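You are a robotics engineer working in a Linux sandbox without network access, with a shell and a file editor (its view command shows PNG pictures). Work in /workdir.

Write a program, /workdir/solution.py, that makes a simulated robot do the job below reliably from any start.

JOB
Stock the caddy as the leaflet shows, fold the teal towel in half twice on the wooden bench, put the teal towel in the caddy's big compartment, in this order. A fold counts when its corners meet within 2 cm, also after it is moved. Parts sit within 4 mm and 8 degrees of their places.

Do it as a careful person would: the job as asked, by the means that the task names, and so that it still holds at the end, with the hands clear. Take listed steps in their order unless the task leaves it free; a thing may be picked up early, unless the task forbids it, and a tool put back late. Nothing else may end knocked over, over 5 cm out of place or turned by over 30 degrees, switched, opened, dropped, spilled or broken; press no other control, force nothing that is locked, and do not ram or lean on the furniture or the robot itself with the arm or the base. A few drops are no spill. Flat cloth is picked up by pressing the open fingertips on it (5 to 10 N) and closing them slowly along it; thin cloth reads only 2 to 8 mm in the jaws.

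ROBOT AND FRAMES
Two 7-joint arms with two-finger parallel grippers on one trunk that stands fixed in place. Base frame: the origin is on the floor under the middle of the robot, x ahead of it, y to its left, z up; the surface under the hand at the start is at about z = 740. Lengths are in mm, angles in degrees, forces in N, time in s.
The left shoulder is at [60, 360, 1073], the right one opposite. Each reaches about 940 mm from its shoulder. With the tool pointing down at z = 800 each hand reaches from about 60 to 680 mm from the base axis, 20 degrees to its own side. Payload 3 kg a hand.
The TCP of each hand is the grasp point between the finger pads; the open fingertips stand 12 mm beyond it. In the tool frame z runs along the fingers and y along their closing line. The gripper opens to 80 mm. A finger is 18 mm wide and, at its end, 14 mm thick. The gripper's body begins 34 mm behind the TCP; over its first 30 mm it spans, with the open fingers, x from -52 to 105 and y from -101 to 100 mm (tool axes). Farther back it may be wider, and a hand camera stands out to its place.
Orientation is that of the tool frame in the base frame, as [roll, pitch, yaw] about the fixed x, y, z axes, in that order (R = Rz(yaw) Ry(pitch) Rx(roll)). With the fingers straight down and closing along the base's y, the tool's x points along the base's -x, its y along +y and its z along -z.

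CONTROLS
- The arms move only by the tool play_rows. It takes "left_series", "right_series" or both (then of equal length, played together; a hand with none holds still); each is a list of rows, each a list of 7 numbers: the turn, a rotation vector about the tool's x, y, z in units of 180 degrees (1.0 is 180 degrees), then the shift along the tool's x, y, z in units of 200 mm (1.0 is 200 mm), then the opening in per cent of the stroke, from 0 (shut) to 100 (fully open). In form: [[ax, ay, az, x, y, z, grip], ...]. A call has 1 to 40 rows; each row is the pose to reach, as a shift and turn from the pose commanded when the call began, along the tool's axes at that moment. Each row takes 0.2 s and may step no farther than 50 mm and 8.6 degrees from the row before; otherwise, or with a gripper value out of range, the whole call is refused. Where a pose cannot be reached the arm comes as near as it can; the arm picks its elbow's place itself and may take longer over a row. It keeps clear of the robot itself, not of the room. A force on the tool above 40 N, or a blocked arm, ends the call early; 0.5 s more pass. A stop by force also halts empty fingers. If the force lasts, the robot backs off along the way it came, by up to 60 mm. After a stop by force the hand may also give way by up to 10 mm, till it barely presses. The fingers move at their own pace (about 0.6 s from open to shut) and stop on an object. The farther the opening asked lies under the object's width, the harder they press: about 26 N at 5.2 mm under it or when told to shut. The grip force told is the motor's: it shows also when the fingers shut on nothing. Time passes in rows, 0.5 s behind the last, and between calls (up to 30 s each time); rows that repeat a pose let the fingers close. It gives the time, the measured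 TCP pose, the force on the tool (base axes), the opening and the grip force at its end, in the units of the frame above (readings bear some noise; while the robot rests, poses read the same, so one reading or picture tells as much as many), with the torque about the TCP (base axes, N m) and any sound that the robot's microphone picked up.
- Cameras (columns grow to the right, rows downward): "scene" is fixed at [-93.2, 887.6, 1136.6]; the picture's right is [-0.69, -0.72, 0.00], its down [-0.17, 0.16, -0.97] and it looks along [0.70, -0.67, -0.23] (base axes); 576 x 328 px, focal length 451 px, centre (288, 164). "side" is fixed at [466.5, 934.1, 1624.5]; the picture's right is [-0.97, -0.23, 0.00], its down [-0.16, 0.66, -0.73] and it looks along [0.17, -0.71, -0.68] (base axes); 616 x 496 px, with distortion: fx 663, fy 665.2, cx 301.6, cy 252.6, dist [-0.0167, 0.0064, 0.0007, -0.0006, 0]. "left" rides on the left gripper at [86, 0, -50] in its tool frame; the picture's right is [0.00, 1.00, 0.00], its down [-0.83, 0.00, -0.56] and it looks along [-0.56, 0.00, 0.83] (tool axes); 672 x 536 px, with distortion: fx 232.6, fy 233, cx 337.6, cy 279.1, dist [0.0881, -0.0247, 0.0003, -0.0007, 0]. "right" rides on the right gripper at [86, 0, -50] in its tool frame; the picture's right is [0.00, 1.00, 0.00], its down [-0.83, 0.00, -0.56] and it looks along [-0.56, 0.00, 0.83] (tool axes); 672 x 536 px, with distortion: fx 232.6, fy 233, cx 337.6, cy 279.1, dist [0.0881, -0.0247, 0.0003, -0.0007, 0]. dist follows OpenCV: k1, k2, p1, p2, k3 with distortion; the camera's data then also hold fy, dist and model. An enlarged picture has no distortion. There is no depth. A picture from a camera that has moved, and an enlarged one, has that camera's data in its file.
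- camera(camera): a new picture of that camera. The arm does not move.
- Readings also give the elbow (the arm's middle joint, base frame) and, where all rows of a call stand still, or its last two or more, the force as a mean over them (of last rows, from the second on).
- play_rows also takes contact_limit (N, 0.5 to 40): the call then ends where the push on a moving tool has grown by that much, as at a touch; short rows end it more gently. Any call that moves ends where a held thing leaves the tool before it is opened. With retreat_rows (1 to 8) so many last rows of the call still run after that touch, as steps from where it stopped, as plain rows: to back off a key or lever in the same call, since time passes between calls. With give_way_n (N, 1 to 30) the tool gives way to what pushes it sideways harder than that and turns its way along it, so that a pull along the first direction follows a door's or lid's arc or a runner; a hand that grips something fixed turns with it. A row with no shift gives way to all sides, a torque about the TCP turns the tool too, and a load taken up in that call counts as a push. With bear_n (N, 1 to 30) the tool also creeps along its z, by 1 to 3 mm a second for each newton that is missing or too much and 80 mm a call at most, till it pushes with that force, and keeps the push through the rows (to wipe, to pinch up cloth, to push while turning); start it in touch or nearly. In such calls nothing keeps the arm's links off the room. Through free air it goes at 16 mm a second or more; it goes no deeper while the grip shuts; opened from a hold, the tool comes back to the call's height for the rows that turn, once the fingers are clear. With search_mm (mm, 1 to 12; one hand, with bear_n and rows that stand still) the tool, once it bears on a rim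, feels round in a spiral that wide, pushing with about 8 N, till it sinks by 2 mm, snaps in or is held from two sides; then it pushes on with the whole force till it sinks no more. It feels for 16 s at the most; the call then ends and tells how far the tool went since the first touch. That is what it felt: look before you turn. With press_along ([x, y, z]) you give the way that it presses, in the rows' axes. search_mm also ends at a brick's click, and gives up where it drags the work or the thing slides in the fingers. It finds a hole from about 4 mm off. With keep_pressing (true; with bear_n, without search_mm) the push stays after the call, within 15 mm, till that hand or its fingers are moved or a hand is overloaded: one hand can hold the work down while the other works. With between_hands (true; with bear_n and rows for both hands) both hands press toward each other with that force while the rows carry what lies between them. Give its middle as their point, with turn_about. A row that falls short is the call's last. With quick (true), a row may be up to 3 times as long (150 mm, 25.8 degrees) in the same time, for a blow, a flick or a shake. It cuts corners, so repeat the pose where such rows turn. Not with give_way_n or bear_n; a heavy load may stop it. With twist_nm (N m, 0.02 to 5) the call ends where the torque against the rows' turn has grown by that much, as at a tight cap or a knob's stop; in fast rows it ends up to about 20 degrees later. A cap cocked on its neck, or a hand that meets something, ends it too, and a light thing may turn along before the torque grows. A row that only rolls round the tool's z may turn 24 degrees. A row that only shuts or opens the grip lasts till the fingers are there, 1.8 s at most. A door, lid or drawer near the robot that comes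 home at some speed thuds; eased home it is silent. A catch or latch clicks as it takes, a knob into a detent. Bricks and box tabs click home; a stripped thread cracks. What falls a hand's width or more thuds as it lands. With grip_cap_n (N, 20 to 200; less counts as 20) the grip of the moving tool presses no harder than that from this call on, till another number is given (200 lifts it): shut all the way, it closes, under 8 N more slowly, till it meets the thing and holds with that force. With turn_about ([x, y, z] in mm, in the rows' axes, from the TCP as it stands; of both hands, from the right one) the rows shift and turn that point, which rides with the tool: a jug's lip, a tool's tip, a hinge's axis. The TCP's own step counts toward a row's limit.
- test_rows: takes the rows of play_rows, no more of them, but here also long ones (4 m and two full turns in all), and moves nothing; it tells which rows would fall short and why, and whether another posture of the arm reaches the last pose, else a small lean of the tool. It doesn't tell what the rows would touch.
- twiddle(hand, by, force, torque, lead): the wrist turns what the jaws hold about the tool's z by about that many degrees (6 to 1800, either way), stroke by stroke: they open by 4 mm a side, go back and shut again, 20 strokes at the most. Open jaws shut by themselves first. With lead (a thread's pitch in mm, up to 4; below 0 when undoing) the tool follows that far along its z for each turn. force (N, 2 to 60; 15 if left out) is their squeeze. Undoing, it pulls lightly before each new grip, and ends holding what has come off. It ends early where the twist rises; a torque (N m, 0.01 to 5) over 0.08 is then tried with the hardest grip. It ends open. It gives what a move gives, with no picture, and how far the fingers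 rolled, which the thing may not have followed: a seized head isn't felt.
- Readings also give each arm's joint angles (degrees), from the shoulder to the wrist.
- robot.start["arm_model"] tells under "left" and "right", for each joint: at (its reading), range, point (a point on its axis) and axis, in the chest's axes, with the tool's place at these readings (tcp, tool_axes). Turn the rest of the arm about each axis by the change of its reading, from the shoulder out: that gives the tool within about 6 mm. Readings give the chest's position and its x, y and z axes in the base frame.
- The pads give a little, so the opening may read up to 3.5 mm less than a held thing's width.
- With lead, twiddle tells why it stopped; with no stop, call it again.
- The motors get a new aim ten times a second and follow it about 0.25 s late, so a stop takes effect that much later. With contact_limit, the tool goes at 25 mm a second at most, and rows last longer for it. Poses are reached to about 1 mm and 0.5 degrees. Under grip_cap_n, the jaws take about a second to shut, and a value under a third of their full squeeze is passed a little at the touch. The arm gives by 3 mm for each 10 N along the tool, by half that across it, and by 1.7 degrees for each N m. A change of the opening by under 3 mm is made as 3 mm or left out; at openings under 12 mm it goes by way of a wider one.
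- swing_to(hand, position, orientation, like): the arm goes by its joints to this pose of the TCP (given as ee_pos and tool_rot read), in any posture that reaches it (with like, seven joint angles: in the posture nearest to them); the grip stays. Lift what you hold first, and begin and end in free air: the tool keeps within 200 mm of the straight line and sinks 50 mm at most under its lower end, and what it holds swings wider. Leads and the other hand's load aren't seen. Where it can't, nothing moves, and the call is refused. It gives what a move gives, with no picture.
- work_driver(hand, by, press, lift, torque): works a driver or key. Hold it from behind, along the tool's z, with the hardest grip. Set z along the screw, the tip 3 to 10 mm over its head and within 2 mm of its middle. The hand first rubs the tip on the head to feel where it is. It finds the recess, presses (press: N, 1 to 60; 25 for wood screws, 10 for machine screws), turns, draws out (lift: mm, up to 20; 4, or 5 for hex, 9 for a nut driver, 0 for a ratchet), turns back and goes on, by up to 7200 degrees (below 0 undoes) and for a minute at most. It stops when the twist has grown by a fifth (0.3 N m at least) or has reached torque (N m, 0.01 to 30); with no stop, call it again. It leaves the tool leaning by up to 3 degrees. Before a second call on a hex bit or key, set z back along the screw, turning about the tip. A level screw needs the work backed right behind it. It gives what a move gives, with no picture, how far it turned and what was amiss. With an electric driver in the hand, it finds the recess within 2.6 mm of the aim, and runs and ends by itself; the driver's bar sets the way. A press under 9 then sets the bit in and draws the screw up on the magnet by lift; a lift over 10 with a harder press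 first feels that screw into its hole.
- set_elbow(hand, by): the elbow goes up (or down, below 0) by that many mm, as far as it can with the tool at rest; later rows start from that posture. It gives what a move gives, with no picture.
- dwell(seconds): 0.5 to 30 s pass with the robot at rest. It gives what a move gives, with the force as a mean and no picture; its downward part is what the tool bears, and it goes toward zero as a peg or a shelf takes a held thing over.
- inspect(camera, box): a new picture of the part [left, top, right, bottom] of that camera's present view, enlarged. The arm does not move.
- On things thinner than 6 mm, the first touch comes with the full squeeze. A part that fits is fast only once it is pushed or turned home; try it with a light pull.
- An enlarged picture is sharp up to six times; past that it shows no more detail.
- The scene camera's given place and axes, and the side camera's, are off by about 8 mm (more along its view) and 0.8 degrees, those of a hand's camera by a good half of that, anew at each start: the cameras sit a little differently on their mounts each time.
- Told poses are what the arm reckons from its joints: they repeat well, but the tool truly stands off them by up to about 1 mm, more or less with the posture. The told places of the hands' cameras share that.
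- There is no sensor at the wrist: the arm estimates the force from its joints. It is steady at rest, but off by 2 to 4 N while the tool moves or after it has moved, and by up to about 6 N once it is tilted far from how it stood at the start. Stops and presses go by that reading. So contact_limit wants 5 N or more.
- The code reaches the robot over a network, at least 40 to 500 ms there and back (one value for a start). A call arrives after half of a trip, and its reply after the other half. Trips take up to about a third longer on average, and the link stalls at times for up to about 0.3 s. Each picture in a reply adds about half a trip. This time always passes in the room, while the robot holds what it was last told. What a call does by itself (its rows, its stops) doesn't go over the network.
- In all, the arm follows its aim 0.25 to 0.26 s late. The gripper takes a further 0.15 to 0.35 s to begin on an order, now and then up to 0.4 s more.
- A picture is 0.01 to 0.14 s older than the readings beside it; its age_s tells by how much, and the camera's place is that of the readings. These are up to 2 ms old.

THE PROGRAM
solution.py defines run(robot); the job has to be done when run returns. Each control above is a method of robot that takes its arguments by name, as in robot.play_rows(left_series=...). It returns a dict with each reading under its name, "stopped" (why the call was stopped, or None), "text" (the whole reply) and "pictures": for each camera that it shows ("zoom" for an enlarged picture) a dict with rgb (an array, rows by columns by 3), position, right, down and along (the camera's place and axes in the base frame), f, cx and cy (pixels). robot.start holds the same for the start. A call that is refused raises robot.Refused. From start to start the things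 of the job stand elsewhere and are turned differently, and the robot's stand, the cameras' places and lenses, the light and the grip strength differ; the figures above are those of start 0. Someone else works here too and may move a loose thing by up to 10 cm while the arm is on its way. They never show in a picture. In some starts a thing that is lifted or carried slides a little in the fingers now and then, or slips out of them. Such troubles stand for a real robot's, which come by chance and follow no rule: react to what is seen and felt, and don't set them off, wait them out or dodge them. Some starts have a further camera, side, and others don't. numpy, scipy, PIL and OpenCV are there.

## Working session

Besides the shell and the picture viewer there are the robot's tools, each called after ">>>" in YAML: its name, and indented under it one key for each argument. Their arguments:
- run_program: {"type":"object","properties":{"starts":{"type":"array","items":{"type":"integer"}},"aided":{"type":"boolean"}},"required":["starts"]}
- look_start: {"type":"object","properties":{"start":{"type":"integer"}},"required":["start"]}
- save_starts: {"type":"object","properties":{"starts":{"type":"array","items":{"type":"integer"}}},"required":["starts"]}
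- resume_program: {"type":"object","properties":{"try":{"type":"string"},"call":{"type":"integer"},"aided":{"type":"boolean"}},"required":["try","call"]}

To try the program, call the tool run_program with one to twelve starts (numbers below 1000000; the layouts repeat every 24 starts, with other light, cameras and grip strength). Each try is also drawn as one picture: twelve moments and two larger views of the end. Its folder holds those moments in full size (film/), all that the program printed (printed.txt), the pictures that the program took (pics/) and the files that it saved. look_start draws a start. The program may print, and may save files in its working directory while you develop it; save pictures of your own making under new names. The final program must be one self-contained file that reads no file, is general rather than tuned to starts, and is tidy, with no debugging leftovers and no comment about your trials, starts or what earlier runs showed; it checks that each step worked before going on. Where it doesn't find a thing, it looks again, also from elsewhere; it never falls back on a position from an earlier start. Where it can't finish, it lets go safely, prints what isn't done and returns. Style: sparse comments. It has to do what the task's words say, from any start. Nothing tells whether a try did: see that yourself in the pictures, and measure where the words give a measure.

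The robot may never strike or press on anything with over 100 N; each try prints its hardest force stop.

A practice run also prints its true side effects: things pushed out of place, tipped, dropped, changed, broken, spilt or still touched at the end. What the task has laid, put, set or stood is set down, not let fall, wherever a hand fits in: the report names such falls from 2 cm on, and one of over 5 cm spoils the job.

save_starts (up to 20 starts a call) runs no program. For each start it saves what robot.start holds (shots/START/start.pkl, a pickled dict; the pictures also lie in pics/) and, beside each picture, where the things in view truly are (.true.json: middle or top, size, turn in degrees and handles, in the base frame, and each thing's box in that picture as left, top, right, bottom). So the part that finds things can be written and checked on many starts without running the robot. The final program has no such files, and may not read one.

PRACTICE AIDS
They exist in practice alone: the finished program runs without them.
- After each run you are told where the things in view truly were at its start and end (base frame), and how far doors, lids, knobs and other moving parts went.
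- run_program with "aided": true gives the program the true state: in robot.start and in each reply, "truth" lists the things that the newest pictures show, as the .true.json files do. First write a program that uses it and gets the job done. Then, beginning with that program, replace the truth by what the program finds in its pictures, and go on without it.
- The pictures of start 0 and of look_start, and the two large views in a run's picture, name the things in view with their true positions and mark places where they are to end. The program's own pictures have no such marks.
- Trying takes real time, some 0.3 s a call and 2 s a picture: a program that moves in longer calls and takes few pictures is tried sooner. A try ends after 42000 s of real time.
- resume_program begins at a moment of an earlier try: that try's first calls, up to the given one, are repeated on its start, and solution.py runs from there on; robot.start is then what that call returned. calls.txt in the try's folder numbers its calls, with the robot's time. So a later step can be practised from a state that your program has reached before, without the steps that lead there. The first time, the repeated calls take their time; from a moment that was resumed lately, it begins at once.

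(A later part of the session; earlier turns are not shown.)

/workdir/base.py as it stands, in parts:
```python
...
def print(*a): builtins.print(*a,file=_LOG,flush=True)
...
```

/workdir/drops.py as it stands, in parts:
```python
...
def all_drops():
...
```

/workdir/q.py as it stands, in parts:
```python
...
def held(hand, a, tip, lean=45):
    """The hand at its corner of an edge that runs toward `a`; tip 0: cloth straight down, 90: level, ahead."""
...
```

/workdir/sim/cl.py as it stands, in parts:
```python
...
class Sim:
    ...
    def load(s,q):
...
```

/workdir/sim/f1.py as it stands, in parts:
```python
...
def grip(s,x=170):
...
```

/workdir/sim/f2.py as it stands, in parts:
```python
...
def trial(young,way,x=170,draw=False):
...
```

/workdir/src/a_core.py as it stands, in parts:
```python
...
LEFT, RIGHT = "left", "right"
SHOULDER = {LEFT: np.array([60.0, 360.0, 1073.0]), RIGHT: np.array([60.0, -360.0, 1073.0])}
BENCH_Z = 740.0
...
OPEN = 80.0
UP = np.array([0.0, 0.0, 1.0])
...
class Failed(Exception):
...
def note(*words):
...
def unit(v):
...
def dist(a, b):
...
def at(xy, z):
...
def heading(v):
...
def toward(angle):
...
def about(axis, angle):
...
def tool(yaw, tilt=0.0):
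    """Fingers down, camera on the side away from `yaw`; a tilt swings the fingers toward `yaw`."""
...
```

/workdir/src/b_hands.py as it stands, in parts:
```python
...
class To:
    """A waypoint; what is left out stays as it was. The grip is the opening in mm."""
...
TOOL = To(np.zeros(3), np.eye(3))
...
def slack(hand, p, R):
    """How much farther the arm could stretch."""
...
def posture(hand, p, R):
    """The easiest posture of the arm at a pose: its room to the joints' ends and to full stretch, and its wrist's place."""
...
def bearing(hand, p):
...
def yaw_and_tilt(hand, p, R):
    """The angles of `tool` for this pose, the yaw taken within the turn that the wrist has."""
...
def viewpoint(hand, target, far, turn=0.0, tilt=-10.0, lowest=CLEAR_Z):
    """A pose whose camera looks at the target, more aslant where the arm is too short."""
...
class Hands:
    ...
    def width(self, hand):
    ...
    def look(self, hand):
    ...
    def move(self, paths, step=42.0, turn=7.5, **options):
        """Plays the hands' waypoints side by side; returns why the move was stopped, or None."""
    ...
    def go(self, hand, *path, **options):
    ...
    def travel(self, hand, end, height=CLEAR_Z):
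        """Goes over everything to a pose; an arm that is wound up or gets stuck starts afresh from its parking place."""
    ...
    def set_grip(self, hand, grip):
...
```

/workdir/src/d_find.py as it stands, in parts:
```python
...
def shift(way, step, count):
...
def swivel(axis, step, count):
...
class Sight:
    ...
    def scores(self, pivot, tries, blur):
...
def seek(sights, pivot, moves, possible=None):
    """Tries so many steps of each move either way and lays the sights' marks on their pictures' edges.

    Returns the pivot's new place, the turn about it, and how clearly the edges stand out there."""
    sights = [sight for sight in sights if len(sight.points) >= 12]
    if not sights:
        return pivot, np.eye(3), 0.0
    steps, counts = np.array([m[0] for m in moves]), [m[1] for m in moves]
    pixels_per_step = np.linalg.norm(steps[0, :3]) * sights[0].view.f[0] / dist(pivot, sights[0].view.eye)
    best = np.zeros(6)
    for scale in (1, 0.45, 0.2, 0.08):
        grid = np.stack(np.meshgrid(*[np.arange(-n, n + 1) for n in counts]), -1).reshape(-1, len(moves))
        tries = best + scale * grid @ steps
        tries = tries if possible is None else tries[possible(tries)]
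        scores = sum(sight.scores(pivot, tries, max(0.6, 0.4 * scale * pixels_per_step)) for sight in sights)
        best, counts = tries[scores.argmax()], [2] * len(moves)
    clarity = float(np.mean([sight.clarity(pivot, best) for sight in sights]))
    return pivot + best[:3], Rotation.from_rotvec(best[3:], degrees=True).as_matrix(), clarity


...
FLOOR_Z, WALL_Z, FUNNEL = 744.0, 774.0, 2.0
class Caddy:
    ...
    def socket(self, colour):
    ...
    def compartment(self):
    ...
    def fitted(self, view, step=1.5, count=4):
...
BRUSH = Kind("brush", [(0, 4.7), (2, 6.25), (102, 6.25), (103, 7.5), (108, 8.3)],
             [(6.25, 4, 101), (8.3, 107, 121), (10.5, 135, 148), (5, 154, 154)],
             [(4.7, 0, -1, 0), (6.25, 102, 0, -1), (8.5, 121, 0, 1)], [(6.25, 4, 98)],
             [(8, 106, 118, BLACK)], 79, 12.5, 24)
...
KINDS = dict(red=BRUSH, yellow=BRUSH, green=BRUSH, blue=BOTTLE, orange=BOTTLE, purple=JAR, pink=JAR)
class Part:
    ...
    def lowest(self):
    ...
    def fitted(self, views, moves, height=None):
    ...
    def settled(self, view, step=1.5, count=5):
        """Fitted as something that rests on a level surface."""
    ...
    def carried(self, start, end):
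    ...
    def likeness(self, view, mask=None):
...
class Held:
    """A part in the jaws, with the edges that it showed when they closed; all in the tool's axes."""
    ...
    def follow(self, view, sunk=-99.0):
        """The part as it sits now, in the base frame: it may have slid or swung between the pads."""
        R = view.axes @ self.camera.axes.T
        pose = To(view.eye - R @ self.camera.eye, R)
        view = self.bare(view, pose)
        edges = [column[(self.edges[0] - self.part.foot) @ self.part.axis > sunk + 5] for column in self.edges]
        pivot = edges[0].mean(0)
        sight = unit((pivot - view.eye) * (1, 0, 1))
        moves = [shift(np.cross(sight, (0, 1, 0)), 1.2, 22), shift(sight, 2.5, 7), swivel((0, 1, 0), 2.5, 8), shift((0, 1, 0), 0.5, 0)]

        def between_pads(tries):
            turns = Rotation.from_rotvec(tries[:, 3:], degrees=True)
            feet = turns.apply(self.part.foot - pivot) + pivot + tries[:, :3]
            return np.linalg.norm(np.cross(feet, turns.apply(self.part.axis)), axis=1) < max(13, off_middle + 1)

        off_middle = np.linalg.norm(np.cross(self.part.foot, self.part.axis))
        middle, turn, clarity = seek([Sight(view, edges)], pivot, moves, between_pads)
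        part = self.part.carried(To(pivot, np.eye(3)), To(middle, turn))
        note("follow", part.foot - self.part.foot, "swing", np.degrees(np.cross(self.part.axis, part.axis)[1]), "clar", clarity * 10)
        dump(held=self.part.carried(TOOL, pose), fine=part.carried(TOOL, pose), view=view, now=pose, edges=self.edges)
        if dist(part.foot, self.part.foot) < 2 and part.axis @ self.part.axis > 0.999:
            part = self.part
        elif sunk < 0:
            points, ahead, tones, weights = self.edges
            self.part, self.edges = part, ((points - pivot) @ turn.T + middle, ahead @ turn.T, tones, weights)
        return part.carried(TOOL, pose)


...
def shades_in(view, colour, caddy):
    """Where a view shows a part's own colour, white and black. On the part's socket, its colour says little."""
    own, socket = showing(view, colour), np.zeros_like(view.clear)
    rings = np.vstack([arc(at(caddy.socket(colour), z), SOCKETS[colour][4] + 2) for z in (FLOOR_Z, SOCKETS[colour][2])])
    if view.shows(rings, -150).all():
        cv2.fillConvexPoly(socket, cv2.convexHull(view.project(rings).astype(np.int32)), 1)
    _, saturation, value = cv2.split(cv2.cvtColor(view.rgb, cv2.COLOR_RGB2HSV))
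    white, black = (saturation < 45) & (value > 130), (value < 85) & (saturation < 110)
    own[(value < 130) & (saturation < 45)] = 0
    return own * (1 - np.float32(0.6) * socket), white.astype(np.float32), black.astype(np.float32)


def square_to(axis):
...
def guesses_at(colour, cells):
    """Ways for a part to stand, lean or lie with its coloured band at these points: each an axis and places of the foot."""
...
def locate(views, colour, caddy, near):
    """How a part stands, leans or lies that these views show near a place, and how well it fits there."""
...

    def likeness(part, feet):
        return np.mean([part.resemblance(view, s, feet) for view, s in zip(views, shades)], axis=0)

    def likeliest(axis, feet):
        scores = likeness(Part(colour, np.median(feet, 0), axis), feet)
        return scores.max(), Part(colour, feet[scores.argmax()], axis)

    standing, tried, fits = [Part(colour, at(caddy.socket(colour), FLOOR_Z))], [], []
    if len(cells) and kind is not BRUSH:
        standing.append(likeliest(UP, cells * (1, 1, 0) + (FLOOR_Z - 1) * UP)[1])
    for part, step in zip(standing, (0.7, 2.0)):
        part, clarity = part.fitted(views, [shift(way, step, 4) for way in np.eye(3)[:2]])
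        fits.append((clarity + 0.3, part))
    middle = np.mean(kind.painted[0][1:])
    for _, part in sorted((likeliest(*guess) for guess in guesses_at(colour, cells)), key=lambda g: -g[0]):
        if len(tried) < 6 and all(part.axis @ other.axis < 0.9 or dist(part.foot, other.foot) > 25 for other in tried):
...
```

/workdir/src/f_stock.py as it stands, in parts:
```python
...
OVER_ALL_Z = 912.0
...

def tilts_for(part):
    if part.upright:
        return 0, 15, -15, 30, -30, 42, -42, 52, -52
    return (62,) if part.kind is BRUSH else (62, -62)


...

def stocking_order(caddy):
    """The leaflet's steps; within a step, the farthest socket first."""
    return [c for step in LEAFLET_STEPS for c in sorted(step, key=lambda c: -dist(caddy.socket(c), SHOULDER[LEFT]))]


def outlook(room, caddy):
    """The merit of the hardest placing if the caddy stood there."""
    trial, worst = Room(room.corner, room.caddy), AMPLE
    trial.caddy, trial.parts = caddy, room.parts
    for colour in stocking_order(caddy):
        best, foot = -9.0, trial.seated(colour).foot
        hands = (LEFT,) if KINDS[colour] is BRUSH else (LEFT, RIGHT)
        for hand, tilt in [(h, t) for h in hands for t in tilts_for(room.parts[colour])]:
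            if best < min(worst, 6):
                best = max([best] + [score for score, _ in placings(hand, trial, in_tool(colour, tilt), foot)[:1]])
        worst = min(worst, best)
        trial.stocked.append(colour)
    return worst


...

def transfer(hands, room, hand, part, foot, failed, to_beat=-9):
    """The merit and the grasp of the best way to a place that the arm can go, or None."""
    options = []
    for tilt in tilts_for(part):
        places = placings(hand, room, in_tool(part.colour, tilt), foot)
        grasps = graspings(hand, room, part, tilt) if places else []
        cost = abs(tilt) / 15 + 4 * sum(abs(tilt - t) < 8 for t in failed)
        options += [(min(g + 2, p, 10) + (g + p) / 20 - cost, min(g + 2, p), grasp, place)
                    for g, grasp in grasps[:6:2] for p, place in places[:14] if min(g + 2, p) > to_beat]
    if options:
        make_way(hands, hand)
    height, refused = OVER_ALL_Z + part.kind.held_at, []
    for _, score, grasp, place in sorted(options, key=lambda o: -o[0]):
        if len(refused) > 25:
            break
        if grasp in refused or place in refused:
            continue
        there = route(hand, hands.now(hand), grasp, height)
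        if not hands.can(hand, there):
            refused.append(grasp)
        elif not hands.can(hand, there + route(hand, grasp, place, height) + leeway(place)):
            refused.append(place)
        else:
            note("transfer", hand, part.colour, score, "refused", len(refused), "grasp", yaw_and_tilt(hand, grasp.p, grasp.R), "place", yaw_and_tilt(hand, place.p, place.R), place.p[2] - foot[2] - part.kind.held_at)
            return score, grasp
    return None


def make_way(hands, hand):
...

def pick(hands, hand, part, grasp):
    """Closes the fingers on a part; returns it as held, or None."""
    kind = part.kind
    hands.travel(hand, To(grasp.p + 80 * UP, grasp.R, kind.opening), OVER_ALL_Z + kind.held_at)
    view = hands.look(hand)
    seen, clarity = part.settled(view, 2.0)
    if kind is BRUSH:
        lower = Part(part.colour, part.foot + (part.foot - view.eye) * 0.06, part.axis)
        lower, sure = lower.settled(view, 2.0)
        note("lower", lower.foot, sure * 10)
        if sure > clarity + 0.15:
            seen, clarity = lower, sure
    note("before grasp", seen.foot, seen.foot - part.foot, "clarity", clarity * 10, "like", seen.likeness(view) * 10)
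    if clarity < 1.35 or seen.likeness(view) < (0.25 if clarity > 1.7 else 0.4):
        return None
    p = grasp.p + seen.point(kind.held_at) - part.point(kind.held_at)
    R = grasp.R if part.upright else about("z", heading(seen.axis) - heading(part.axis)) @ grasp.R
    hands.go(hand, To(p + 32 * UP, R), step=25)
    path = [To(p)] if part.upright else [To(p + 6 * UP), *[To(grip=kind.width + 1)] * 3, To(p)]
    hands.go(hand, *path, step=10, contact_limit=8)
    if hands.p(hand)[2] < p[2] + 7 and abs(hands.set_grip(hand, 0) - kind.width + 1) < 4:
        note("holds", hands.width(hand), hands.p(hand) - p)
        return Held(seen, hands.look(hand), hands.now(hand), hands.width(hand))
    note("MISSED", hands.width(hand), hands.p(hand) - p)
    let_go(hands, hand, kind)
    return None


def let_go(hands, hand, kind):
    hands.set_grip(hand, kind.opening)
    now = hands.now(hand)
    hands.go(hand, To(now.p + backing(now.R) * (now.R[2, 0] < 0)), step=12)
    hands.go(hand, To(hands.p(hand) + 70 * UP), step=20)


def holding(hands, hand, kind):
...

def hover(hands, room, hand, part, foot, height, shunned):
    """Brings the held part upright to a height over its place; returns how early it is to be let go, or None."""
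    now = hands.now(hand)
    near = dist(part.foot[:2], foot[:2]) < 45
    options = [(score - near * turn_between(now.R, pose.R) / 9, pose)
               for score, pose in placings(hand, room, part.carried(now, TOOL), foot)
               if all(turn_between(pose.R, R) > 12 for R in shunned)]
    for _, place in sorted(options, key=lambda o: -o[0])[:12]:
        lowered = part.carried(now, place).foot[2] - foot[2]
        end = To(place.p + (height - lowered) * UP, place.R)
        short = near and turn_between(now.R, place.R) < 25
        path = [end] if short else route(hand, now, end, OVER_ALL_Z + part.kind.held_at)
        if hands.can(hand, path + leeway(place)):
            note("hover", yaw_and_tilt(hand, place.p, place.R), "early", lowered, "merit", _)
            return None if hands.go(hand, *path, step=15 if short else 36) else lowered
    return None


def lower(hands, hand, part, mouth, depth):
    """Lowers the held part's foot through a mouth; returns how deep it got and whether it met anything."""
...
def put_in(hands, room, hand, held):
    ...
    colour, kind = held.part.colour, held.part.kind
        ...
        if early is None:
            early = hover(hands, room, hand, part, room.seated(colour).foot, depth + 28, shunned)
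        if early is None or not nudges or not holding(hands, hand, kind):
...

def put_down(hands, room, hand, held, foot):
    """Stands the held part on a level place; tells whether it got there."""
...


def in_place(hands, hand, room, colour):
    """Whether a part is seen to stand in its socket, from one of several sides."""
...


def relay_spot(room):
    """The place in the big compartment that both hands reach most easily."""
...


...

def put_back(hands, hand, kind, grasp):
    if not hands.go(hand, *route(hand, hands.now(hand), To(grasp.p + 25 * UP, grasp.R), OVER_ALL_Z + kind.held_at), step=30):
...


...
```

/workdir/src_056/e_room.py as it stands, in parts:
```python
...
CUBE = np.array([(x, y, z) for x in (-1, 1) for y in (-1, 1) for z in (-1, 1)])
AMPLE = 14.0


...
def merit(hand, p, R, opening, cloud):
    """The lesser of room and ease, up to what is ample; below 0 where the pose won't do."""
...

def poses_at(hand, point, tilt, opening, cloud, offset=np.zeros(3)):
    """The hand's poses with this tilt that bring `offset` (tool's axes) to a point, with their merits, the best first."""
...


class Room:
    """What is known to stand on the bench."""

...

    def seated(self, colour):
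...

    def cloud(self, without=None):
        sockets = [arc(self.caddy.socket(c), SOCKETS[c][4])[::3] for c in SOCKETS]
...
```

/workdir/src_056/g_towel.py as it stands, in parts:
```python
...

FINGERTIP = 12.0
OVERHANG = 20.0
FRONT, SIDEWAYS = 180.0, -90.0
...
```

View /workdir/pics/a.jpg

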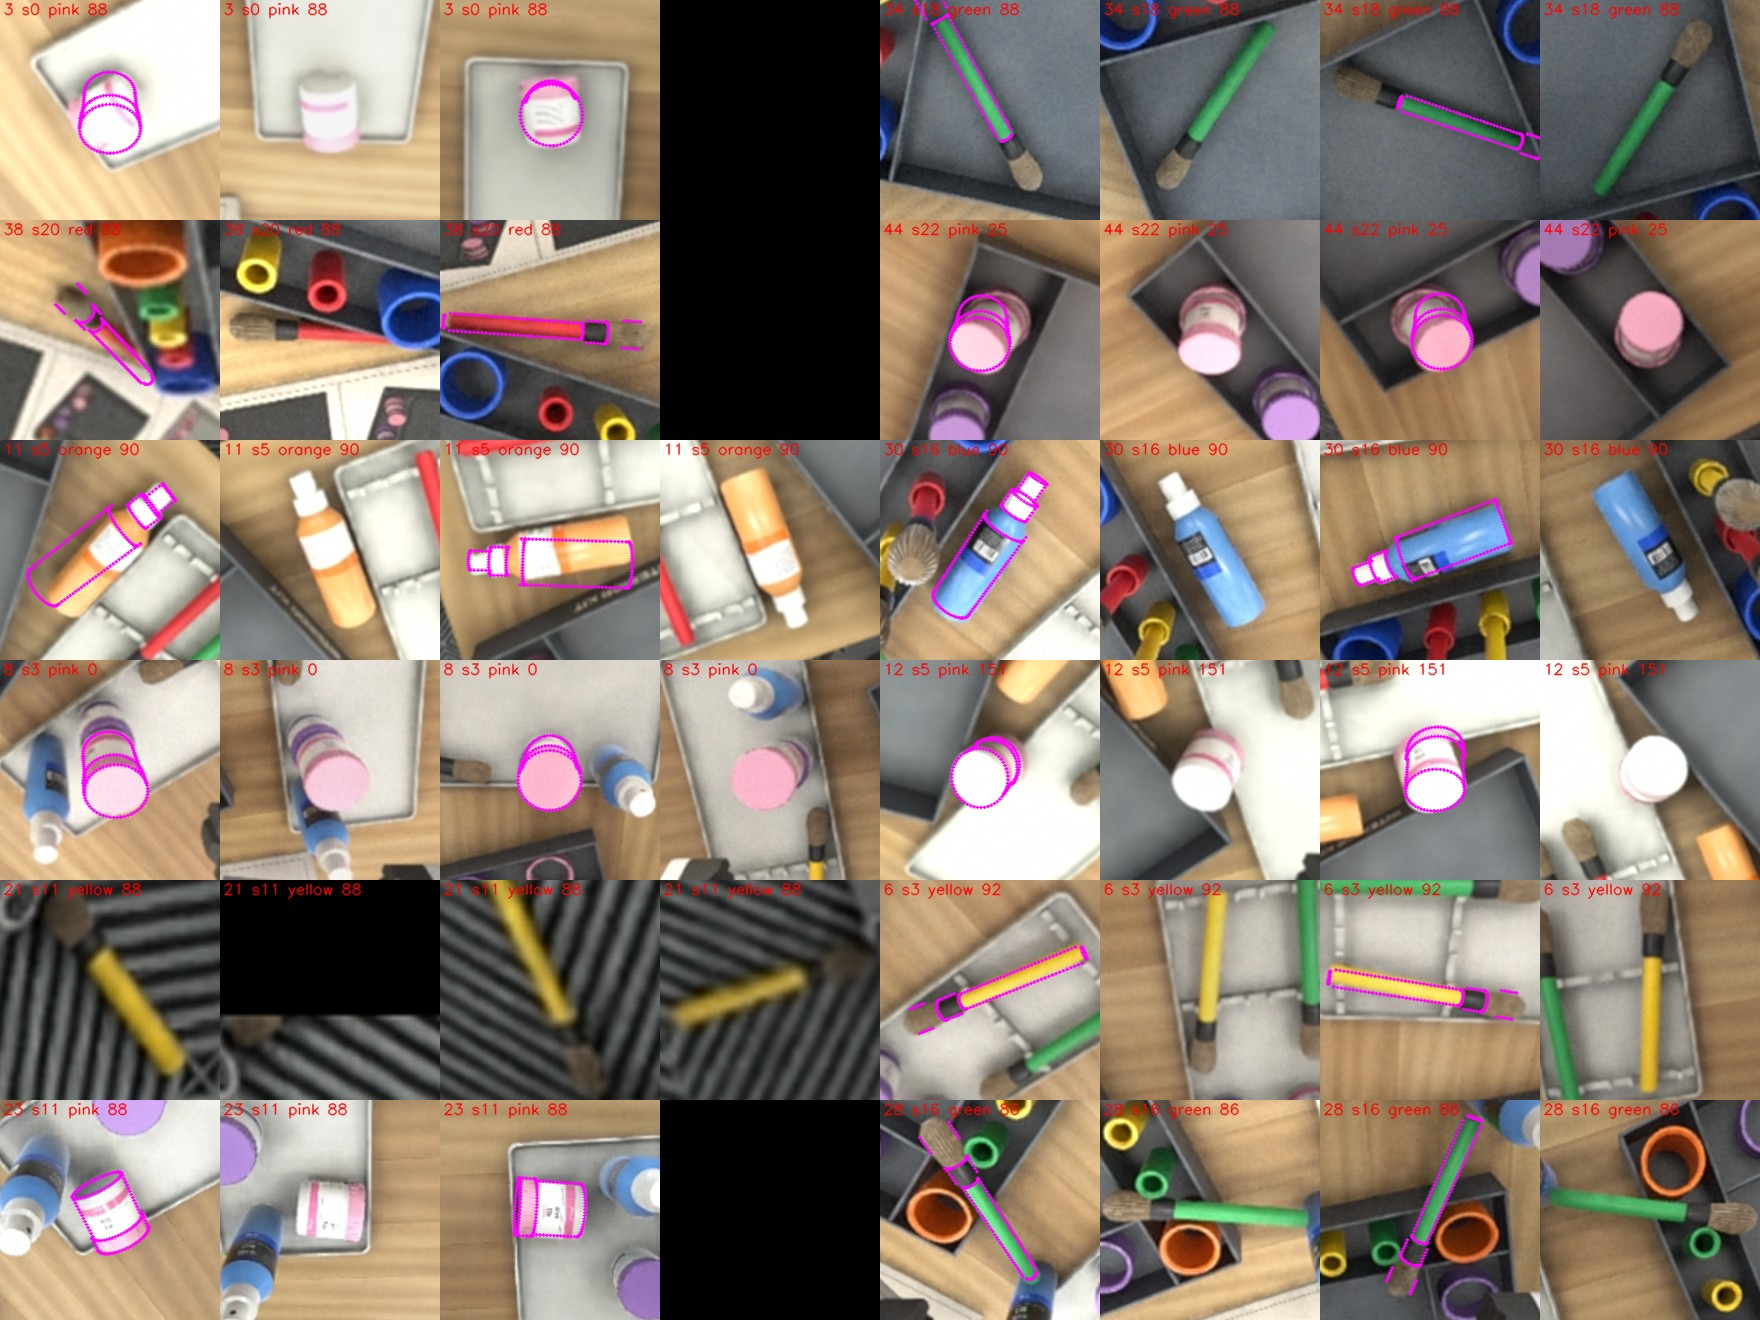

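```bash
cd /workdir; python3 - <<'EOF'
s=open('src/d_find.py').read()
i=s.index('    standing, tried, fits = [Part')
s=s[:i]+'''    def rated(part, clarity):
        return clarity + float(likeness(part, part.foot[None])[0]) - abs(part.lowest() - FLOOR_Z) / 200, part

    def refined(part, *rounds):
        for step, shifts, swivels in rounds:
            moves = [shift(way, step, shifts) for way in square_to(part.axis)] + [shift(part.axis, 1.5 * step, shifts)]
            part, clarity = part.fitted(views, moves + [swivel(way, 2 * step, swivels) for way in square_to(part.axis)], np.mean(kind.painted[0][1:]))
        return rated(part, clarity)

    tried = []
    for _, part in sorted((likeliest(*guess) for guess in guesses_at(colour, cells)), key=lambda g: -g[0]):
        if len(tried) < 7 and all(part.axis @ other.axis < 0.9 or dist(part.foot, other.foot) > 25 for other in tried):
            tried.append(part)
    fits = sorted((refined(part, (2.0, 3, 0), (2.0, 0, 4)) for part in tried), key=lambda f: -f[0])
    fits = [refined(part, (2.0, 2, 2)) for _, part in fits[:3]]
    standing = [(Part(colour, at(caddy.socket(colour), FLOOR_Z)), 0.7)]
    cells = cells[np.linalg.norm(cells[:, :2] - caddy.socket(colour)[:2], axis=1) > 40]
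    if len(cells) and kind is not BRUSH:
        standing.append((likeliest(UP, cells * (1, 1, 0) + (FLOOR_Z - 1) * UP)[1], 2.0))
    for part, step in standing:
        part, clarity = part.fitted(views, [shift(way, step, 4) for way in np.eye(3)[:2]])
        fits.append(rated(part, clarity + 0.2))
    for score, part in fits: note("  guess", part.foot, part.axis * 10, score * 10)
    return max(fits, key=lambda f: f[0])
'''
s=s.replace("white, black = (saturation < 45) & (value > 130), (value < 85) & (saturation < 110)","white, black = (saturation < 45) & (value > 130), np.clip((130.0 - value) / 60, 0, 1.5) * (saturation < 110)")
s=s.replace("best, counts = tries[scores.argmax()], [2] * len(moves)","best, counts = tries[scores.argmax()], [min(n, 2) for n in counts]")
open('src/d_find.py','w').write(s)
EOF
grep -n "shift((0, 1, 0), 0.5, 0)" src/*.py
```

```text
src/d_find.py:364:        moves = [shift(np.cross(sight, (0, 1, 0)), 1.2, 22), shift(sight, 2.5, 7), swivel((0, 1, 0), 2.5, 8), shift((0, 1, 0), 0.5, 0)]
```

```bash
cd /workdir; python3 - <<'EOF'
s=open('src/d_find.py').read()
s=s.replace("best, counts = tries[scores.argmax()], [min(n, 2) for n in counts]","best, counts = tries[scores.argmax()], [2] * len(moves)")
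i=s.index('    def refined(part'); j=s.index('    tried = []')
s=s[:i]+'''    def refined(part, shifts, swivels):
        across = square_to(part.axis)
        moves = [shift(way, 2.0, shifts) for way in (*across, 1.5 * part.axis)] + [swivel(way, 4.0, swivels) for way in across]
        part, clarity = part.fitted(views, [move for move in moves if move[1]], np.mean(kind.painted[0][1:]))
        return rated(part, clarity)

'''+s[j:]
s=s.replace("refined(part, (2.0, 3, 0), (2.0, 0, 4)) for part","refined(refined(part, 3, 0)[1], 0, 4) for part").replace("refined(part, (2.0, 2, 2))","refined(part, 2, 2)")
open('src/d_find.py','w').write(s)
EOF
(python3 t_d2.py second -1 > /tmp/a.txt &  python3 t_d2.py second -2 > /tmp/b.txt; wait); sort -n /tmp/a.txt /tmp/b.txt
```

```text
0 green 3 score 3.22 err 1.7 tilt 108/107 5s
1 red 4 score 3.80 err 1.9 tilt 104/104 8s
2 blue 3 score 3.03 err 2.2 tilt 90/90 8s
3 pink 3 score 2.85 err 1.1 tilt 88/88 6s
4 yellow 4 score 3.92 err 1.2 tilt 74/74 8s
5 pink 4 score 2.91 err 2.7 tilt 30/25 6s
6 yellow 4 score 3.58 err 2.0 tilt 94/92 8s
7 blue 3 score 2.96 err 1.6 tilt 0/0 8s
8 pink 4 score 3.05 err 1.9 tilt 0/0 5s
9 red 4 score 3.66 err 2.1 tilt 90/90 5s
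10 green 4 score 3.40 err 2.5 tilt 91/90 7s
11 orange 4 score 2.40 err 4.5 tilt 92/90 9s
12 pink 4 score 2.95 err 0.2 tilt 152/151 5s
13 green 4 score 3.42 err 0.7 tilt 90/90 7s
14 red 4 score 3.91 err 1.2 tilt 102/102 7s
15 blue 4 score 2.56 err 0.8 tilt 0/0 9s
16 purple 3 score 3.38 err 0.9 tilt 60/60 6s
17 red 4 score 3.13 err 1.0 tilt 89/88 7s
18 orange 3 score 2.47 err 0.3 tilt 0/0 8s
19 purple 4 score 2.72 err 0.3 tilt 0/0 5s
20 pink 4 score 3.85 err 1.0 tilt 0/0 5s
21 yellow 4 score 1.97 err 1095.2 tilt 0/88 4s
22 blue 3 score 3.18 err 1.6 tilt 0/0 6s
23 pink 3 score 3.28 err 1.3 tilt 86/88 5s
24 yellow 4 score 3.65 err 1.7 tilt 108/108 9s
25 orange 3 score 2.50 err 1.5 tilt 90/90 7s
26 purple 4 score 3.06 err 0.4 tilt 38/39 6s
27 pink 4 score 3.24 err 1.1 tilt 0/0 5s
28 green 4 score 3.23 err 1.6 tilt 86/86 8s
29 red 4 score 2.79 err 1.4 tilt 0/0 6s
30 blue 4 score 3.50 err 1.1 tilt 89/90 10s
31 pink 4 score 3.70 err 1.6 tilt 0/0 6s
32 purple 4 score 3.14 err 1.9 tilt 0/0 7s
33 red 4 score 3.40 err 1.9 tilt 88/88 6s
34 green 4 score 3.50 err 1.3 tilt 88/88 7s
35 orange 4 score 3.11 err 1.4 tilt 96/97 10s
36 pink 4 score 3.68 err 1.8 tilt 96/96 5s
37 purple 4 score 3.55 err 0.7 tilt 88/88 4s
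38 red 3 score 2.47 err 2.3 tilt 90/88 4s
39 green 4 score 3.47 err 1.4 tilt 88/88 5s
40 orange 3 score 3.32 err 2.1 tilt 0/0 6s
41 yellow 3 score 2.87 err 2.2 tilt 91/88 3s
42 orange 3 score 3.08 err 3.2 tilt 0/0 5s
43 purple 4 score 2.48 err 1.0 tilt 0/0 5s
44 pink 4 score 2.57 err 2.1 tilt 30/25 4s
```

```bash
cd /workdir; python3 - <<'EOF'
s=open('src/e_room.py').read()
i=s.index('def poses_at'); j=s.index('class Room')
s=s[:i]+'''def poses_at(hand, part, tilt, cloud, grip, raised=0.0):
    """The hand's poses, tilted so much from a part's axis, that hold it as `grip` tells (in the tool's axes).

    They come with their merits, the best first, and are raised where the fingertips need the room."""
    point, opening = part.point(part.kind.held_at), part.kind.opening
    near = cloud[np.linalg.norm(cloud - point, axis=1) < np.where(cloud[:, 2] > 800, 450, 240)]
    near = near if len(near) else cloud
    if part.upright:
        frame = about("z", bearing(hand, point))
    else:
        frame = about("z", heading(part.axis)) @ about("y", np.degrees(np.arccos(part.axis[2])))
    floor, rated = np.clip(part.lowest(), BENCH_Z, FLOOR_Z) + 1, []
    for spin in range(0, 360, 9):
        R = frame @ tool(spin, tilt)
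        p = point - R @ grip.point(part.kind.held_at)
        lift = max(raised, floor - p[2] + np.abs(R[2]) @ (9, opening / 2 + 12, FINGERTIP))
        p = p + lift * UP
        if R[2, 2] < -0.35 and abs(R[2, 1]) < 0.4 and lift < 10.5 and slack(hand, p, R) > -15:
            score = merit(hand, p, R, opening, near)
            twist = (yaw_and_tilt(hand, p, R)[0] - bearing(hand, p) + (45 if hand == LEFT else -45)) / 100
            if score > -2:
                rated.append((score - twist ** 4 * (1 if R[2, 2] < -0.9 else 0.3) - 25 * abs(R[2, 1]) * (not part.upright), To(p, R)))
    return sorted(rated, key=lambda r: -r[0])


'''+s[j:]
s=s.replace("AMPLE = 14.0\n","FINGERTIP, AMPLE = 12.0, 14.0\n")
open('src/e_room.py','w').write(s)
s=open('src/g_towel.py').read()
s=s.replace("FINGERTIP = 12.0\n","")
open('src/g_towel.py','w').write(s)
s=open('src/f_stock.py').read()
i=s.index('def tilts_for'); j=s.index('def stocking_order')
s=s[:i]+'''def tilts_for(part, goal):
    if part.kind is BRUSH:
        return (62,) if goal.upright else (62, 90, -90, 110)
    return (0, 15, -15, 30, -30, 42, -42, 52, -52) + (62, -62) * (not part.upright)


def in_tool(colour, tilt):
    """A part as it lies in the jaws, where this tilt of the hand stands it upright."""
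    axis = tool(0, tilt)[2]
    return Part(colour, -KINDS[colour].held_at * axis, axis)


def placings(hand, room, grip, goal):
    """Poses from which to let go of a part (`grip`, in the tool's axes) at its goal, the best first."""
    cloud, found = room.cloud(goal.colour), []
    tilt = np.degrees(np.arctan2(-grip.axis[0], -grip.axis[2]))
    for early in (0, 5, 10):
        poses = poses_at(hand, goal, tilt, cloud, grip, early)
        found += [(score - early / 4 - abs(tilt) / 40, pose) for score, pose in poses]
        if poses and poses[0][0] > AMPLE - 4:
            break
    return sorted(found, key=lambda f: -f[0])


def graspings(hand, room, part, tilt):
    return poses_at(hand, part, tilt, room.cloud(part.colour), in_tool(part.colour, tilt), 3.5 * (part.kind is BRUSH))


'''+s[j:]
s=s.replace('''        best, foot = -9.0, trial.seated(colour).foot
''','''        best, goal = -9.0, trial.seated(colour)
''').replace("tilts_for(room.parts[colour])]","tilts_for(room.parts[colour], goal)]").replace("in_tool(colour, tilt), foot)[:1]","in_tool(colour, tilt), goal)[:1]")
open('src/f_stock.py','w').write(s)
EOF
cat > t_d6.py <<'EOF'
exec(open('drops.py').read())
D=all_drops()
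def best(room,hand,part,goal):
    out=(-99,None)
    for tilt in tilts_for(part,goal):
        g=graspings(hand,room,part,tilt)
        if g:
            p=placings(hand,room,in_tool(part.colour,tilt),goal)
            if p and min(g[0][0]+2,p[0][0])>out[0]: out=(round(min(g[0][0]+2,p[0][0]),1),tilt,round(g[0][0]),round(p[0][0]))
    return out
for i,d in enumerate(D):
    c=d['colour']; part=Part(c,*pickle.load(open(f'/tmp/loc{i}.pkl','rb')))
    room=Room(d['corner'],d['caddy']); room.stocked=d['stocked']; room.parts={k:Part(k,*v) for k,v in d['parts'].items()}
    if dist(part.foot,room.seated(c).foot)<6: print(i,c,'seated'); continue
    r=[best(room,h,part,room.seated(c)) for h in SHOULDER]; extra=''
    if max(x[0] for x in r)<0:
        stop=Part(c,relay_spot(room)) if part.kind is not BRUSH else None
        if stop: extra=' RELAY %s'%[best(room,h,part,stop) for h in SHOULDER]
        extra+=' ANY %s'%[(h[0],t,round(g[0][0])) for h in SHOULDER for t in (62,90,110,-90,-62,-110) for g in [graspings(h,room,part,t)] if g]
    print(i,'s'+d['run'],c,d['truth']['tilt'],part.point(part.kind.held_at).round(),round(heading(part.axis)),r,extra)
EOF
python3 t_d6.py | sed 's/np.float64//g'
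```

```text
0 s0 green 107 [870.  33. 771.] -57 [(-99, None), (-99, None)]  ANY []
1 s0 red 104 [760. 147. 771.] 156 [((6.0), 62, 11, 6), ((-1.9), 62, -1, -2)] 
2 s0 blue 90 [735. 259. 760.] 161 [((3.2), -62, 1, 11), (-99, None)] 
3 s0 pink 88 [877. 382. 766.] 6 [(-99, None), (-99, None)]  RELAY [(-99, None), (-99, None)] ANY [('l', 110, 14), ('l', -110, 11)]
4 s1 yellow 74 [660. 192. 768.] -49 [((1.8), 62, 14, 2), ((4.7), 62, 4, 5)] 
5 s1 pink 25 [647.  -9. 792.] -177 [((10.4), 30, 8, 12), ((10.7), -30, 9, 11)] 
6 s3 yellow 92 [656. 297. 760.] -11 [((4.9), 62, 14, 5), (-99, None)] 
7 s3 blue 0 [844. 292. 845.] 0 [((13.6), -15, 14, 14), (-99, None)] 
8 s3 pink 0 [786. 300. 836.] 110 [((14.0), 0, 14, 14), (-99, None)] 
9 s5 red 90 [652. 233. 759.] 0 [((9.6), 62, 8, 10), (-99, None)] 
10 s5 green 90 [651. 273. 759.] 0 [((2.6), 62, 7, 3), (-99, None)] 
11 s5 orange 90 [577. 147. 760.] -176 [((11.1), 62, 9, 11), ((11.8), 52, 10, 13)] 
12 s5 pink 151 [741. 164. 755.] 80 [(-99, None), (-99, None)]  RELAY [(-99, None), (-99, None)] ANY [('l', 110, 8)]
13 s7 green 90 [654. 376. 758.] 0 [((9.7), 62, 8, 10), (-99, None)] 
14 s7 red 102 [625.  14. 768.] -93 [((6.3), 62, 8, 6), ((6.3), 62, 5, 6)] 
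15 blue seated
16 s7 purple 60 [805. 125. 786.] 79 [((3.2), -62, 1, 11), (-99, None)] 
17 s9 red 88 [748. 274. 749.] -19 [(-99, None), (-99, None)]  ANY [('l', 90, 4), ('l', 110, 3), ('l', -90, -1), ('l', -110, -2)]
18 orange seated
19 purple seated
20 s9 pink 0 [684. 104. 786.] 0 [((14.0), 0, 14, 14), ((14.0), 0, 14, 14)] 
21 yellow seated
22 s11 blue 0 [863. 259. 845.] 0 [((13.6), -15, 13, 14), (-99, None)] 
23 s11 pink 88 [845. 336. 766.] 83 [((-0.8), -62, 10, -1), (-99, None)]  RELAY [(-99, None), (-99, None)] ANY [('l', 62, 9), ('l', 90, 7), ('l', 110, 5), ('l', -90, 10), ('l', -62, 10), ('l', -110, 10)]
24 s13 yellow 108 [860. 154. 772.] -21 [(-99, None), (-99, None)]  ANY []
25 s13 orange 90 [904. 128. 759.] -98 [(-99, None), (-99, None)]  RELAY [(-99, None), (-99, None)] ANY []
26 s13 purple 39 [749.  39. 790.] 73 [((7.6), -30, 6, 9), ((7.2), 42, 5, 10)] 
27 s13 pink 0 [787. 418. 786.] 0 [((14.0), 0, 14, 14), (-99, None)] 
28 s16 green 86 [796. 114. 780.] -114 [((2.6), 62, 1, 10), (-99, None)] 
29 red seated
30 s16 blue 90 [635. 129. 758.] -170 [((0.2), -62, -2, 12), ((0.5), -62, -1, 12)] 
31 s16 pink 0 [648. -25. 786.] 0 [(-99, None), ((12.0), 30, 14, 12)] 
32 s16 purple 0 [788. 253. 786.] 0 [((1.5), -52, 14, 2), (-99, None)] 
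33 s18 red 88 [604. 161. 750.] -2 [((3.6), 62, 2, 10), (-99, None)] 
34 s18 green 88 [ 767. -127.  754.] -13 [(-99, None), (-99, None)]  ANY [('l', -110, -4), ('r', 90, 2), ('r', -90, 9), ('r', -110, -1)]
35 s18 orange 97 [724.  80. 774.] 30 [((-1.9), -62, -4, 12), (-99, None)]  RELAY [((-1.9), -62, -4, 11), (-99, None)] ANY [('l', 62, -4), ('l', 90, -3), ('l', 110, -3), ('l', -90, -2), ('l', -62, -4), ('l', -110, -2), ('r', 110, -2), ('r', -110, -5)]
36 s18 pink 96 [784.  71. 778.] -58 [(-99, None), (-99, None)]  RELAY [(-99, None), (-99, None)] ANY [('l', 90, -1), ('l', 110, 0), ('l', -90, -14), ('l', -110, -10)]
37 s18 purple 88 [688. 153. 763.] 153 [((9.1), -62, 12, 9), ((8.1), -62, 6, 10)] 
38 s20 red 88 [919. 119. 749.] -110 [(-99, None), (-99, None)]  ANY []
39 s20 green 88 [714. 151. 753.] -68 [((2.6), 62, 1, 3), (-99, None)] 
40 s20 orange 0 [803. 135. 845.] 0 [((13.6), 15, 14, 14), ((12.3), 52, 10, 13)] 
41 s22 yellow 88 [930. 155. 751.] -59 [(-99, None), (-99, None)]  ANY []
42 s22 orange 0 [826. 577. 845.] 0 [((13.1), -30, 14, 13), (-99, None)] 
43 purple seated
44 s22 pink 25 [649.  35. 792.] -35 [((11.2), 30, 9, 12), ((11.4), -52, 10, 11)] 
```

```bash
cd /workdir; grep -h VIEWFAIL runs/057_*/log.txt | cut -c1-100 | sort | uniq -c | head -20; cat > t_d7.py <<'EOF'
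exec(open('drops.py').read())
for x in (560,680,800,920):
    row=[]
    for y in (-300,-100,100,300,500,650):
        xy=np.array([x,y]); hand=min(SHOULDER,key=lambda h: dist(SHOULDER[h][:2],xy)-60*(h==LEFT)); s=1 if hand==LEFT else -1
        e=[]
        for turn,tilt in ((60,-10),(0,-15),(-60,-10),(-180,-25)):
            w=viewpoint(hand,at(xy,760),300,s*turn,tilt,975); e.append('%d/%d'%(posture(hand,w.p,w.R)[0],min(99,slack(hand,w.p,w.R))))
        row.append(' '.join(e).ljust(30))
    print(x,'|'.join(row))
EOF
python3 t_d7.py
```

```text
      1  46  97.2 VIEWFAIL -80 the left hand could not go on (out of reach)
      1  56 119.9 VIEWFAIL -80 the left hand could not go on (out of reach)
      1  61 130.9 VIEWFAIL -80 the left hand could not go on (out of reach)
      1  82 161.0 VIEWFAIL -80 the left hand could not go on (out of reach)
      1 114 217.6 VIEWFAIL -80 the left hand could not go on (out of reach)
      1 114 245.2 VIEWFAIL -80 the left hand could not go on (out of reach)
      1 116 218.6 VIEWFAIL -80 the left hand could not go on (out of reach)
      1 125 246.2 VIEWFAIL -80 the left hand could not go on (out of reach)
      1 132 247.9 VIEWFAIL -80 the left hand could not go on (out of reach)
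      1 156 287.9 VIEWFAIL -80 the left hand could not go on (out of reach)
      1 168 294.4 VIEWFAIL -80 the left hand could not go on (out of reach)
      1 173 326.4 VIEWFAIL -80 the left hand could not go on (out of reach)
      1 203 353.6 VIEWFAIL -80 the left hand could not go on (out of reach)
      1 235 408.9 VIEWFAIL -80 the left hand could not go on (out of reach)
560 13/99 13/99 13/99 14/99       |13/99 14/99 13/99 14/99       |13/99 14/99 13/99 14/99       |13/99 13/99 13/99 14/99       |13/99 14/99 13/99 14/99       |13/99 13/99 13/99 14/99       
680 13/99 13/99 13/99 14/99       |13/99 13/86 13/99 13/99       |13/99 13/86 13/99 13/99       |13/99 13/99 13/99 14/99       |13/99 13/99 13/99 13/99       |13/99 13/74 13/99 13/99       
800 13/53 14/57 13/53 14/99       |13/30 13/56 13/30 14/99       |13/30 13/56 13/30 14/99       |13/53 14/57 13/53 14/99       |13/43 13/46 13/43 14/99       |13/38 14/46 13/38 14/92       
920 13/34 14/66 13/34 14/56       |6/9 14/30 6/9 13/51           |6/9 14/30 6/9 13/51           |13/34 14/66 13/34 14/56       |13/25 14/57 13/25 13/47       |2/2 14/68 2/2 13/41           
```

```bash
cd /workdir; python3 - <<'EOF'
s=open('src/e_room.py').read()
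s=s.replace("            if score > -2:\n                rated","            if score > least:\n                rated").replace("def poses_at(hand, part, tilt, cloud, grip, raised=0.0):","def poses_at(hand, part, tilt, cloud, grip, raised, least):")
s=s.replace('''    def cloud(self, without=None):''','''    def is_seated(self, part):
        return part.upright and dist(part.foot, self.seated(part.colour).foot) < 6

    def cloud(self, without=None):''')
open('src/e_room.py','w').write(s)

s=open('src/d_find.py').read()
s=s.replace('''        pivot = edges[0].mean(0)
''','''        if len(edges[0]) < 12:
            return self.part.carried(TOOL, pose)
        pivot = edges[0].mean(0)
''')
open('src/d_find.py','w').write(s)

s=open('src/f_stock.py').read()
def between(a,b): return s.index(a), s.index(b)
i,j=between('def tilts_for','def in_tool')
s=s[:i]+'''def tilts_for(part, goal):
    if not goal.upright:
        return 62, 90, -90, 110, -110
    if part.kind is BRUSH:
        return (62,)
    return (0, 15, -15, 30, -30, 42, -42, 52, -52) + (62, -62) * (not part.upright)


def tilt_of(grip):
    return np.degrees(np.arctan2(-grip.axis[0], -grip.axis[2]))


'''+s[j:]
s=s.replace('''    cloud, found = room.cloud(goal.colour), []
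    tilt = np.degrees(np.arctan2(-grip.axis[0], -grip.axis[2]))
''','''    cloud, tilt, found = room.cloud(goal.colour), tilt_of(grip), []
''').replace("poses_at(hand, goal, tilt, cloud, grip, early)","poses_at(hand, goal, tilt, cloud, grip, early, -2)").replace("3.5 * (part.kind is BRUSH))","3.5 * (part.kind is BRUSH), -5)")
s=s.replace("    trial.caddy, trial.parts = caddy, room.parts\n    for colour in stocking_order(caddy):","    trial.caddy, trial.parts, trial.stocked = caddy, room.parts, list(room.stocked)\n    for colour in (c for c in stocking_order(caddy) if c not in room.stocked):")
s=s.replace('''def transfer(hands, room, hand, part, foot, failed, to_beat=-9):
    """The merit and the grasp of the best way to a place that the arm can go, or None."""
    options = []
    for tilt in tilts_for(part):
        places = placings(hand, room, in_tool(part.colour, tilt), foot)
        grasps = graspings(hand, room, part, tilt) if places else []
        cost = abs(tilt) / 15 + 4 * sum(abs(tilt - t) < 8 for t in failed)
        options += [(min(g + 2, p, 10) + (g + p) / 20 - cost, min(g + 2, p), grasp, place)
                    for g, grasp in grasps[:6:2] for p, place in places[:14] if min(g + 2, p) > to_beat]
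''','''def transfer(hands, room, hand, part, goal, failed=(), to_beat=-99):
    """The merit and the grasp of the best way to a goal that the arm can go, or None."""
    options = []
    for tilt in tilts_for(part, goal):
        grasps = graspings(hand, room, part, tilt)
        places = placings(hand, room, in_tool(part.colour, tilt), goal) if grasps else []
        doubt = 5 * sum(h == hand and abs(tilt - t) < 8 for h, t in failed)
        options += [(min(g + 2, p, 10) + (g + p) / 20 - abs(tilt) / 15 - doubt, min(g + 2, p) - doubt, grasp, place)
                    for g, grasp in grasps[:6:2] for p, place in places[:14] if min(g + 2, p) - doubt > to_beat]
''')
s=s.replace('''"grasp", yaw_and_tilt(hand, grasp.p, grasp.R), "place", yaw_and_tilt(hand, place.p, place.R), place.p[2] - foot[2] - part.kind.held_at)''','''"grasp", grasp.p, yaw_and_tilt(hand, grasp.p, grasp.R), grasp.R[2, 1] * 57, "place", place.p, yaw_and_tilt(hand, place.p, place.R))''')

i,j=between('def pick(','def let_go')
s=s[:i]+'''def look_round(hands, place):
    """Views of a place from four sides."""
    hand = min(SHOULDER, key=lambda h: dist(SHOULDER[h][:2], place) - 60 * (h == LEFT))
    make_way(hands, hand)
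    views = []
    for turn, tilt in ((60, -10), (0, -15), (-60, -10), (-180, -25)):
        pose = viewpoint(hand, at(place, 760), 300, turn * (1 if hand == LEFT else -1), tilt, 975)
        if posture(hand, pose.p, pose.R)[0] > 0:
            hands.travel(hand, To(pose.p, pose.R, OPEN), 975)
            views.append(hands.look(hand))
    return views


def search(hands, room, colour, near):
    """Finds a part however it lies: near a place, else in its socket or elsewhere on the bench."""
    areas = ((0, 0), (60, 300), (-130, 150), (-60, -250), (40, 540))
    for place in [near[:2]] + [room.caddy.xy + offset for offset in areas]:
        for _ in range(2):
            place = np.minimum(place, (900, 700))
            score, part = locate(look_round(hands, place), colour, room.caddy, place)
            note("located", colour, "from", place, "at", part.foot, part.axis * 10, score * 10)
            if score > 2.25 and dist(part.point(50)[:2], place) < 110:
                return part
            if score < 2.05:
                break
            place = part.point(50)[:2]
    raise Failed(f"the {colour} {KINDS[colour].name} is not to be found")


def pick(hands, hand, part, grasp):
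    """Closes the fingers on a part; returns it as held, or None."""
    kind = part.kind
    hands.travel(hand, To(grasp.p + 80 * UP, grasp.R, kind.opening), OVER_ALL_Z + kind.held_at)
    view = hands.look(hand)
    seen, clarity = part.settled(view, 2.0)
    note("before grasp", seen.foot, seen.foot - part.foot, "clarity", clarity * 10, "like", seen.likeness(view) * 10)
    if clarity < 1.35 or seen.likeness(view) < (0.25 if clarity > 1.7 else 0.4):
        return None
    p = grasp.p + seen.point(kind.held_at) - part.point(kind.held_at)
    R = grasp.R if part.upright else about("z", heading(seen.axis) - heading(part.axis)) @ grasp.R
    up = unit(UP - R[:, 1] * R[2, 1])
    hands.go(hand, To(p + 32 * up, R), step=25)
    centring = [To(p + 6 * up), *[To(grip=kind.width + 1)] * 3] * (kind is BRUSH)
    hands.go(hand, *centring, To(p), step=10, contact_limit=8)
    if hands.p(hand)[2] < p[2] + 7 and abs(hands.set_grip(hand, 0) - kind.width + 1) < 4:
        note("holds", hands.width(hand), hands.p(hand) - p)
        return Held(seen, hands.look(hand), hands.now(hand), hands.width(hand))
    note("MISSED", hands.width(hand), hands.p(hand) - p)
    let_go(hands, hand, kind)
    return None


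'''+s[j:]
s=s.replace('''def hover(hands, room, hand, part, foot, height, shunned):
    """Brings the held part upright to a height over its place; returns how early it is to be let go, or None."""
    now = hands.now(hand)
    near = dist(part.foot[:2], foot[:2]) < 45''','''def hover(hands, room, hand, part, goal, height, shunned=()):
    """Brings the held part to a height over its goal; returns how early it is to be let go, or None."""
    now = hands.now(hand)
    near = dist(part.foot[:2], goal.foot[:2]) < 45 and part.axis @ goal.axis > 0.85 and part.foot[2] > goal.foot[2] + height - 12''')
s=s.replace("part.carried(now, TOOL), foot)\n","part.carried(now, TOOL), goal)\n").replace("lowered = part.carried(now, place).foot[2] - foot[2]","lowered = part.carried(now, place).foot[2] - goal.foot[2]")
s=s.replace("room.seated(colour).foot, depth + 28, shunned","room.seated(colour), depth + 28, shunned")
i,j=between('def put_down','def in_place')
s=s[:i]+'''def put_down(hands, room, hand, held, goal):
    """Stands or lays the held part on a level place; tells whether it got there."""
    part = held.part.carried(TOOL, hands.now(hand))
    for height in (45, 35):
        if hover(hands, room, hand, part, goal, height) is None or not holding(hands, hand, part.kind):
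            return False
        now = hands.now(hand)
        part = held.follow(hands.look(hand))
        if part.axis @ goal.axis > np.cos(np.radians(4)):
            break
    lower(hands, hand, part.carried(now, hands.now(hand)), goal.foot, 4)
    return True


'''+s[j:]
i,j=between('def relay_spot','def put_back')
s=s[:i]+'''def stops_for(room, part):
    """Ways for a part to wait in the big compartment till it is taken anew: standing, or else lying."""
    spots = [room.caddy.point(u, v, FLOOR_Z) for u in (-80, -35, 10) for v in (-75, -28, 15)]
    if part.kind is not BRUSH:
        yield Part(part.colour, min(spots, key=lambda p: max(dist(p, shoulder) for shoulder in SHOULDER.values())))
    if not part.upright:
        middle = at(room.caddy.compartment(), FLOOR_Z + max(radius for _, radius in part.kind.profile))
        for angle in (0, 45, -45, 90, -90, 180, 135, -135):
            axis = at(toward(angle), 0)
            yield Part(part.colour, middle - part.kind.sides[-1][2] / 2 * axis, axis)


def choose_move(hands, room, part, failed):
    """Which hand takes the part where: (hand, grasp, a stop on the way or None for the socket), or None."""
    goal, best, to_beat = room.seated(part.colour), None, -12
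    for hand in SHOULDER:
        direct = transfer(hands, room, hand, part, goal, failed, to_beat)
        if direct is not None:
            best, to_beat = (hand, direct[1], None), direct[0] + 2
        if to_beat >= (4 if part.upright and hand == LEFT else 0.5):
            return best
    for stop in stops_for(room, part):
        onward = (transfer(hands, room, hand, stop, goal, (), max(to_beat, -1)) for hand in SHOULDER)
        there = (hand, None)
    return best


'''+s[j:]
open('src/f_stock.py','w').write(s)
EOF
```

```text
(no output)
```

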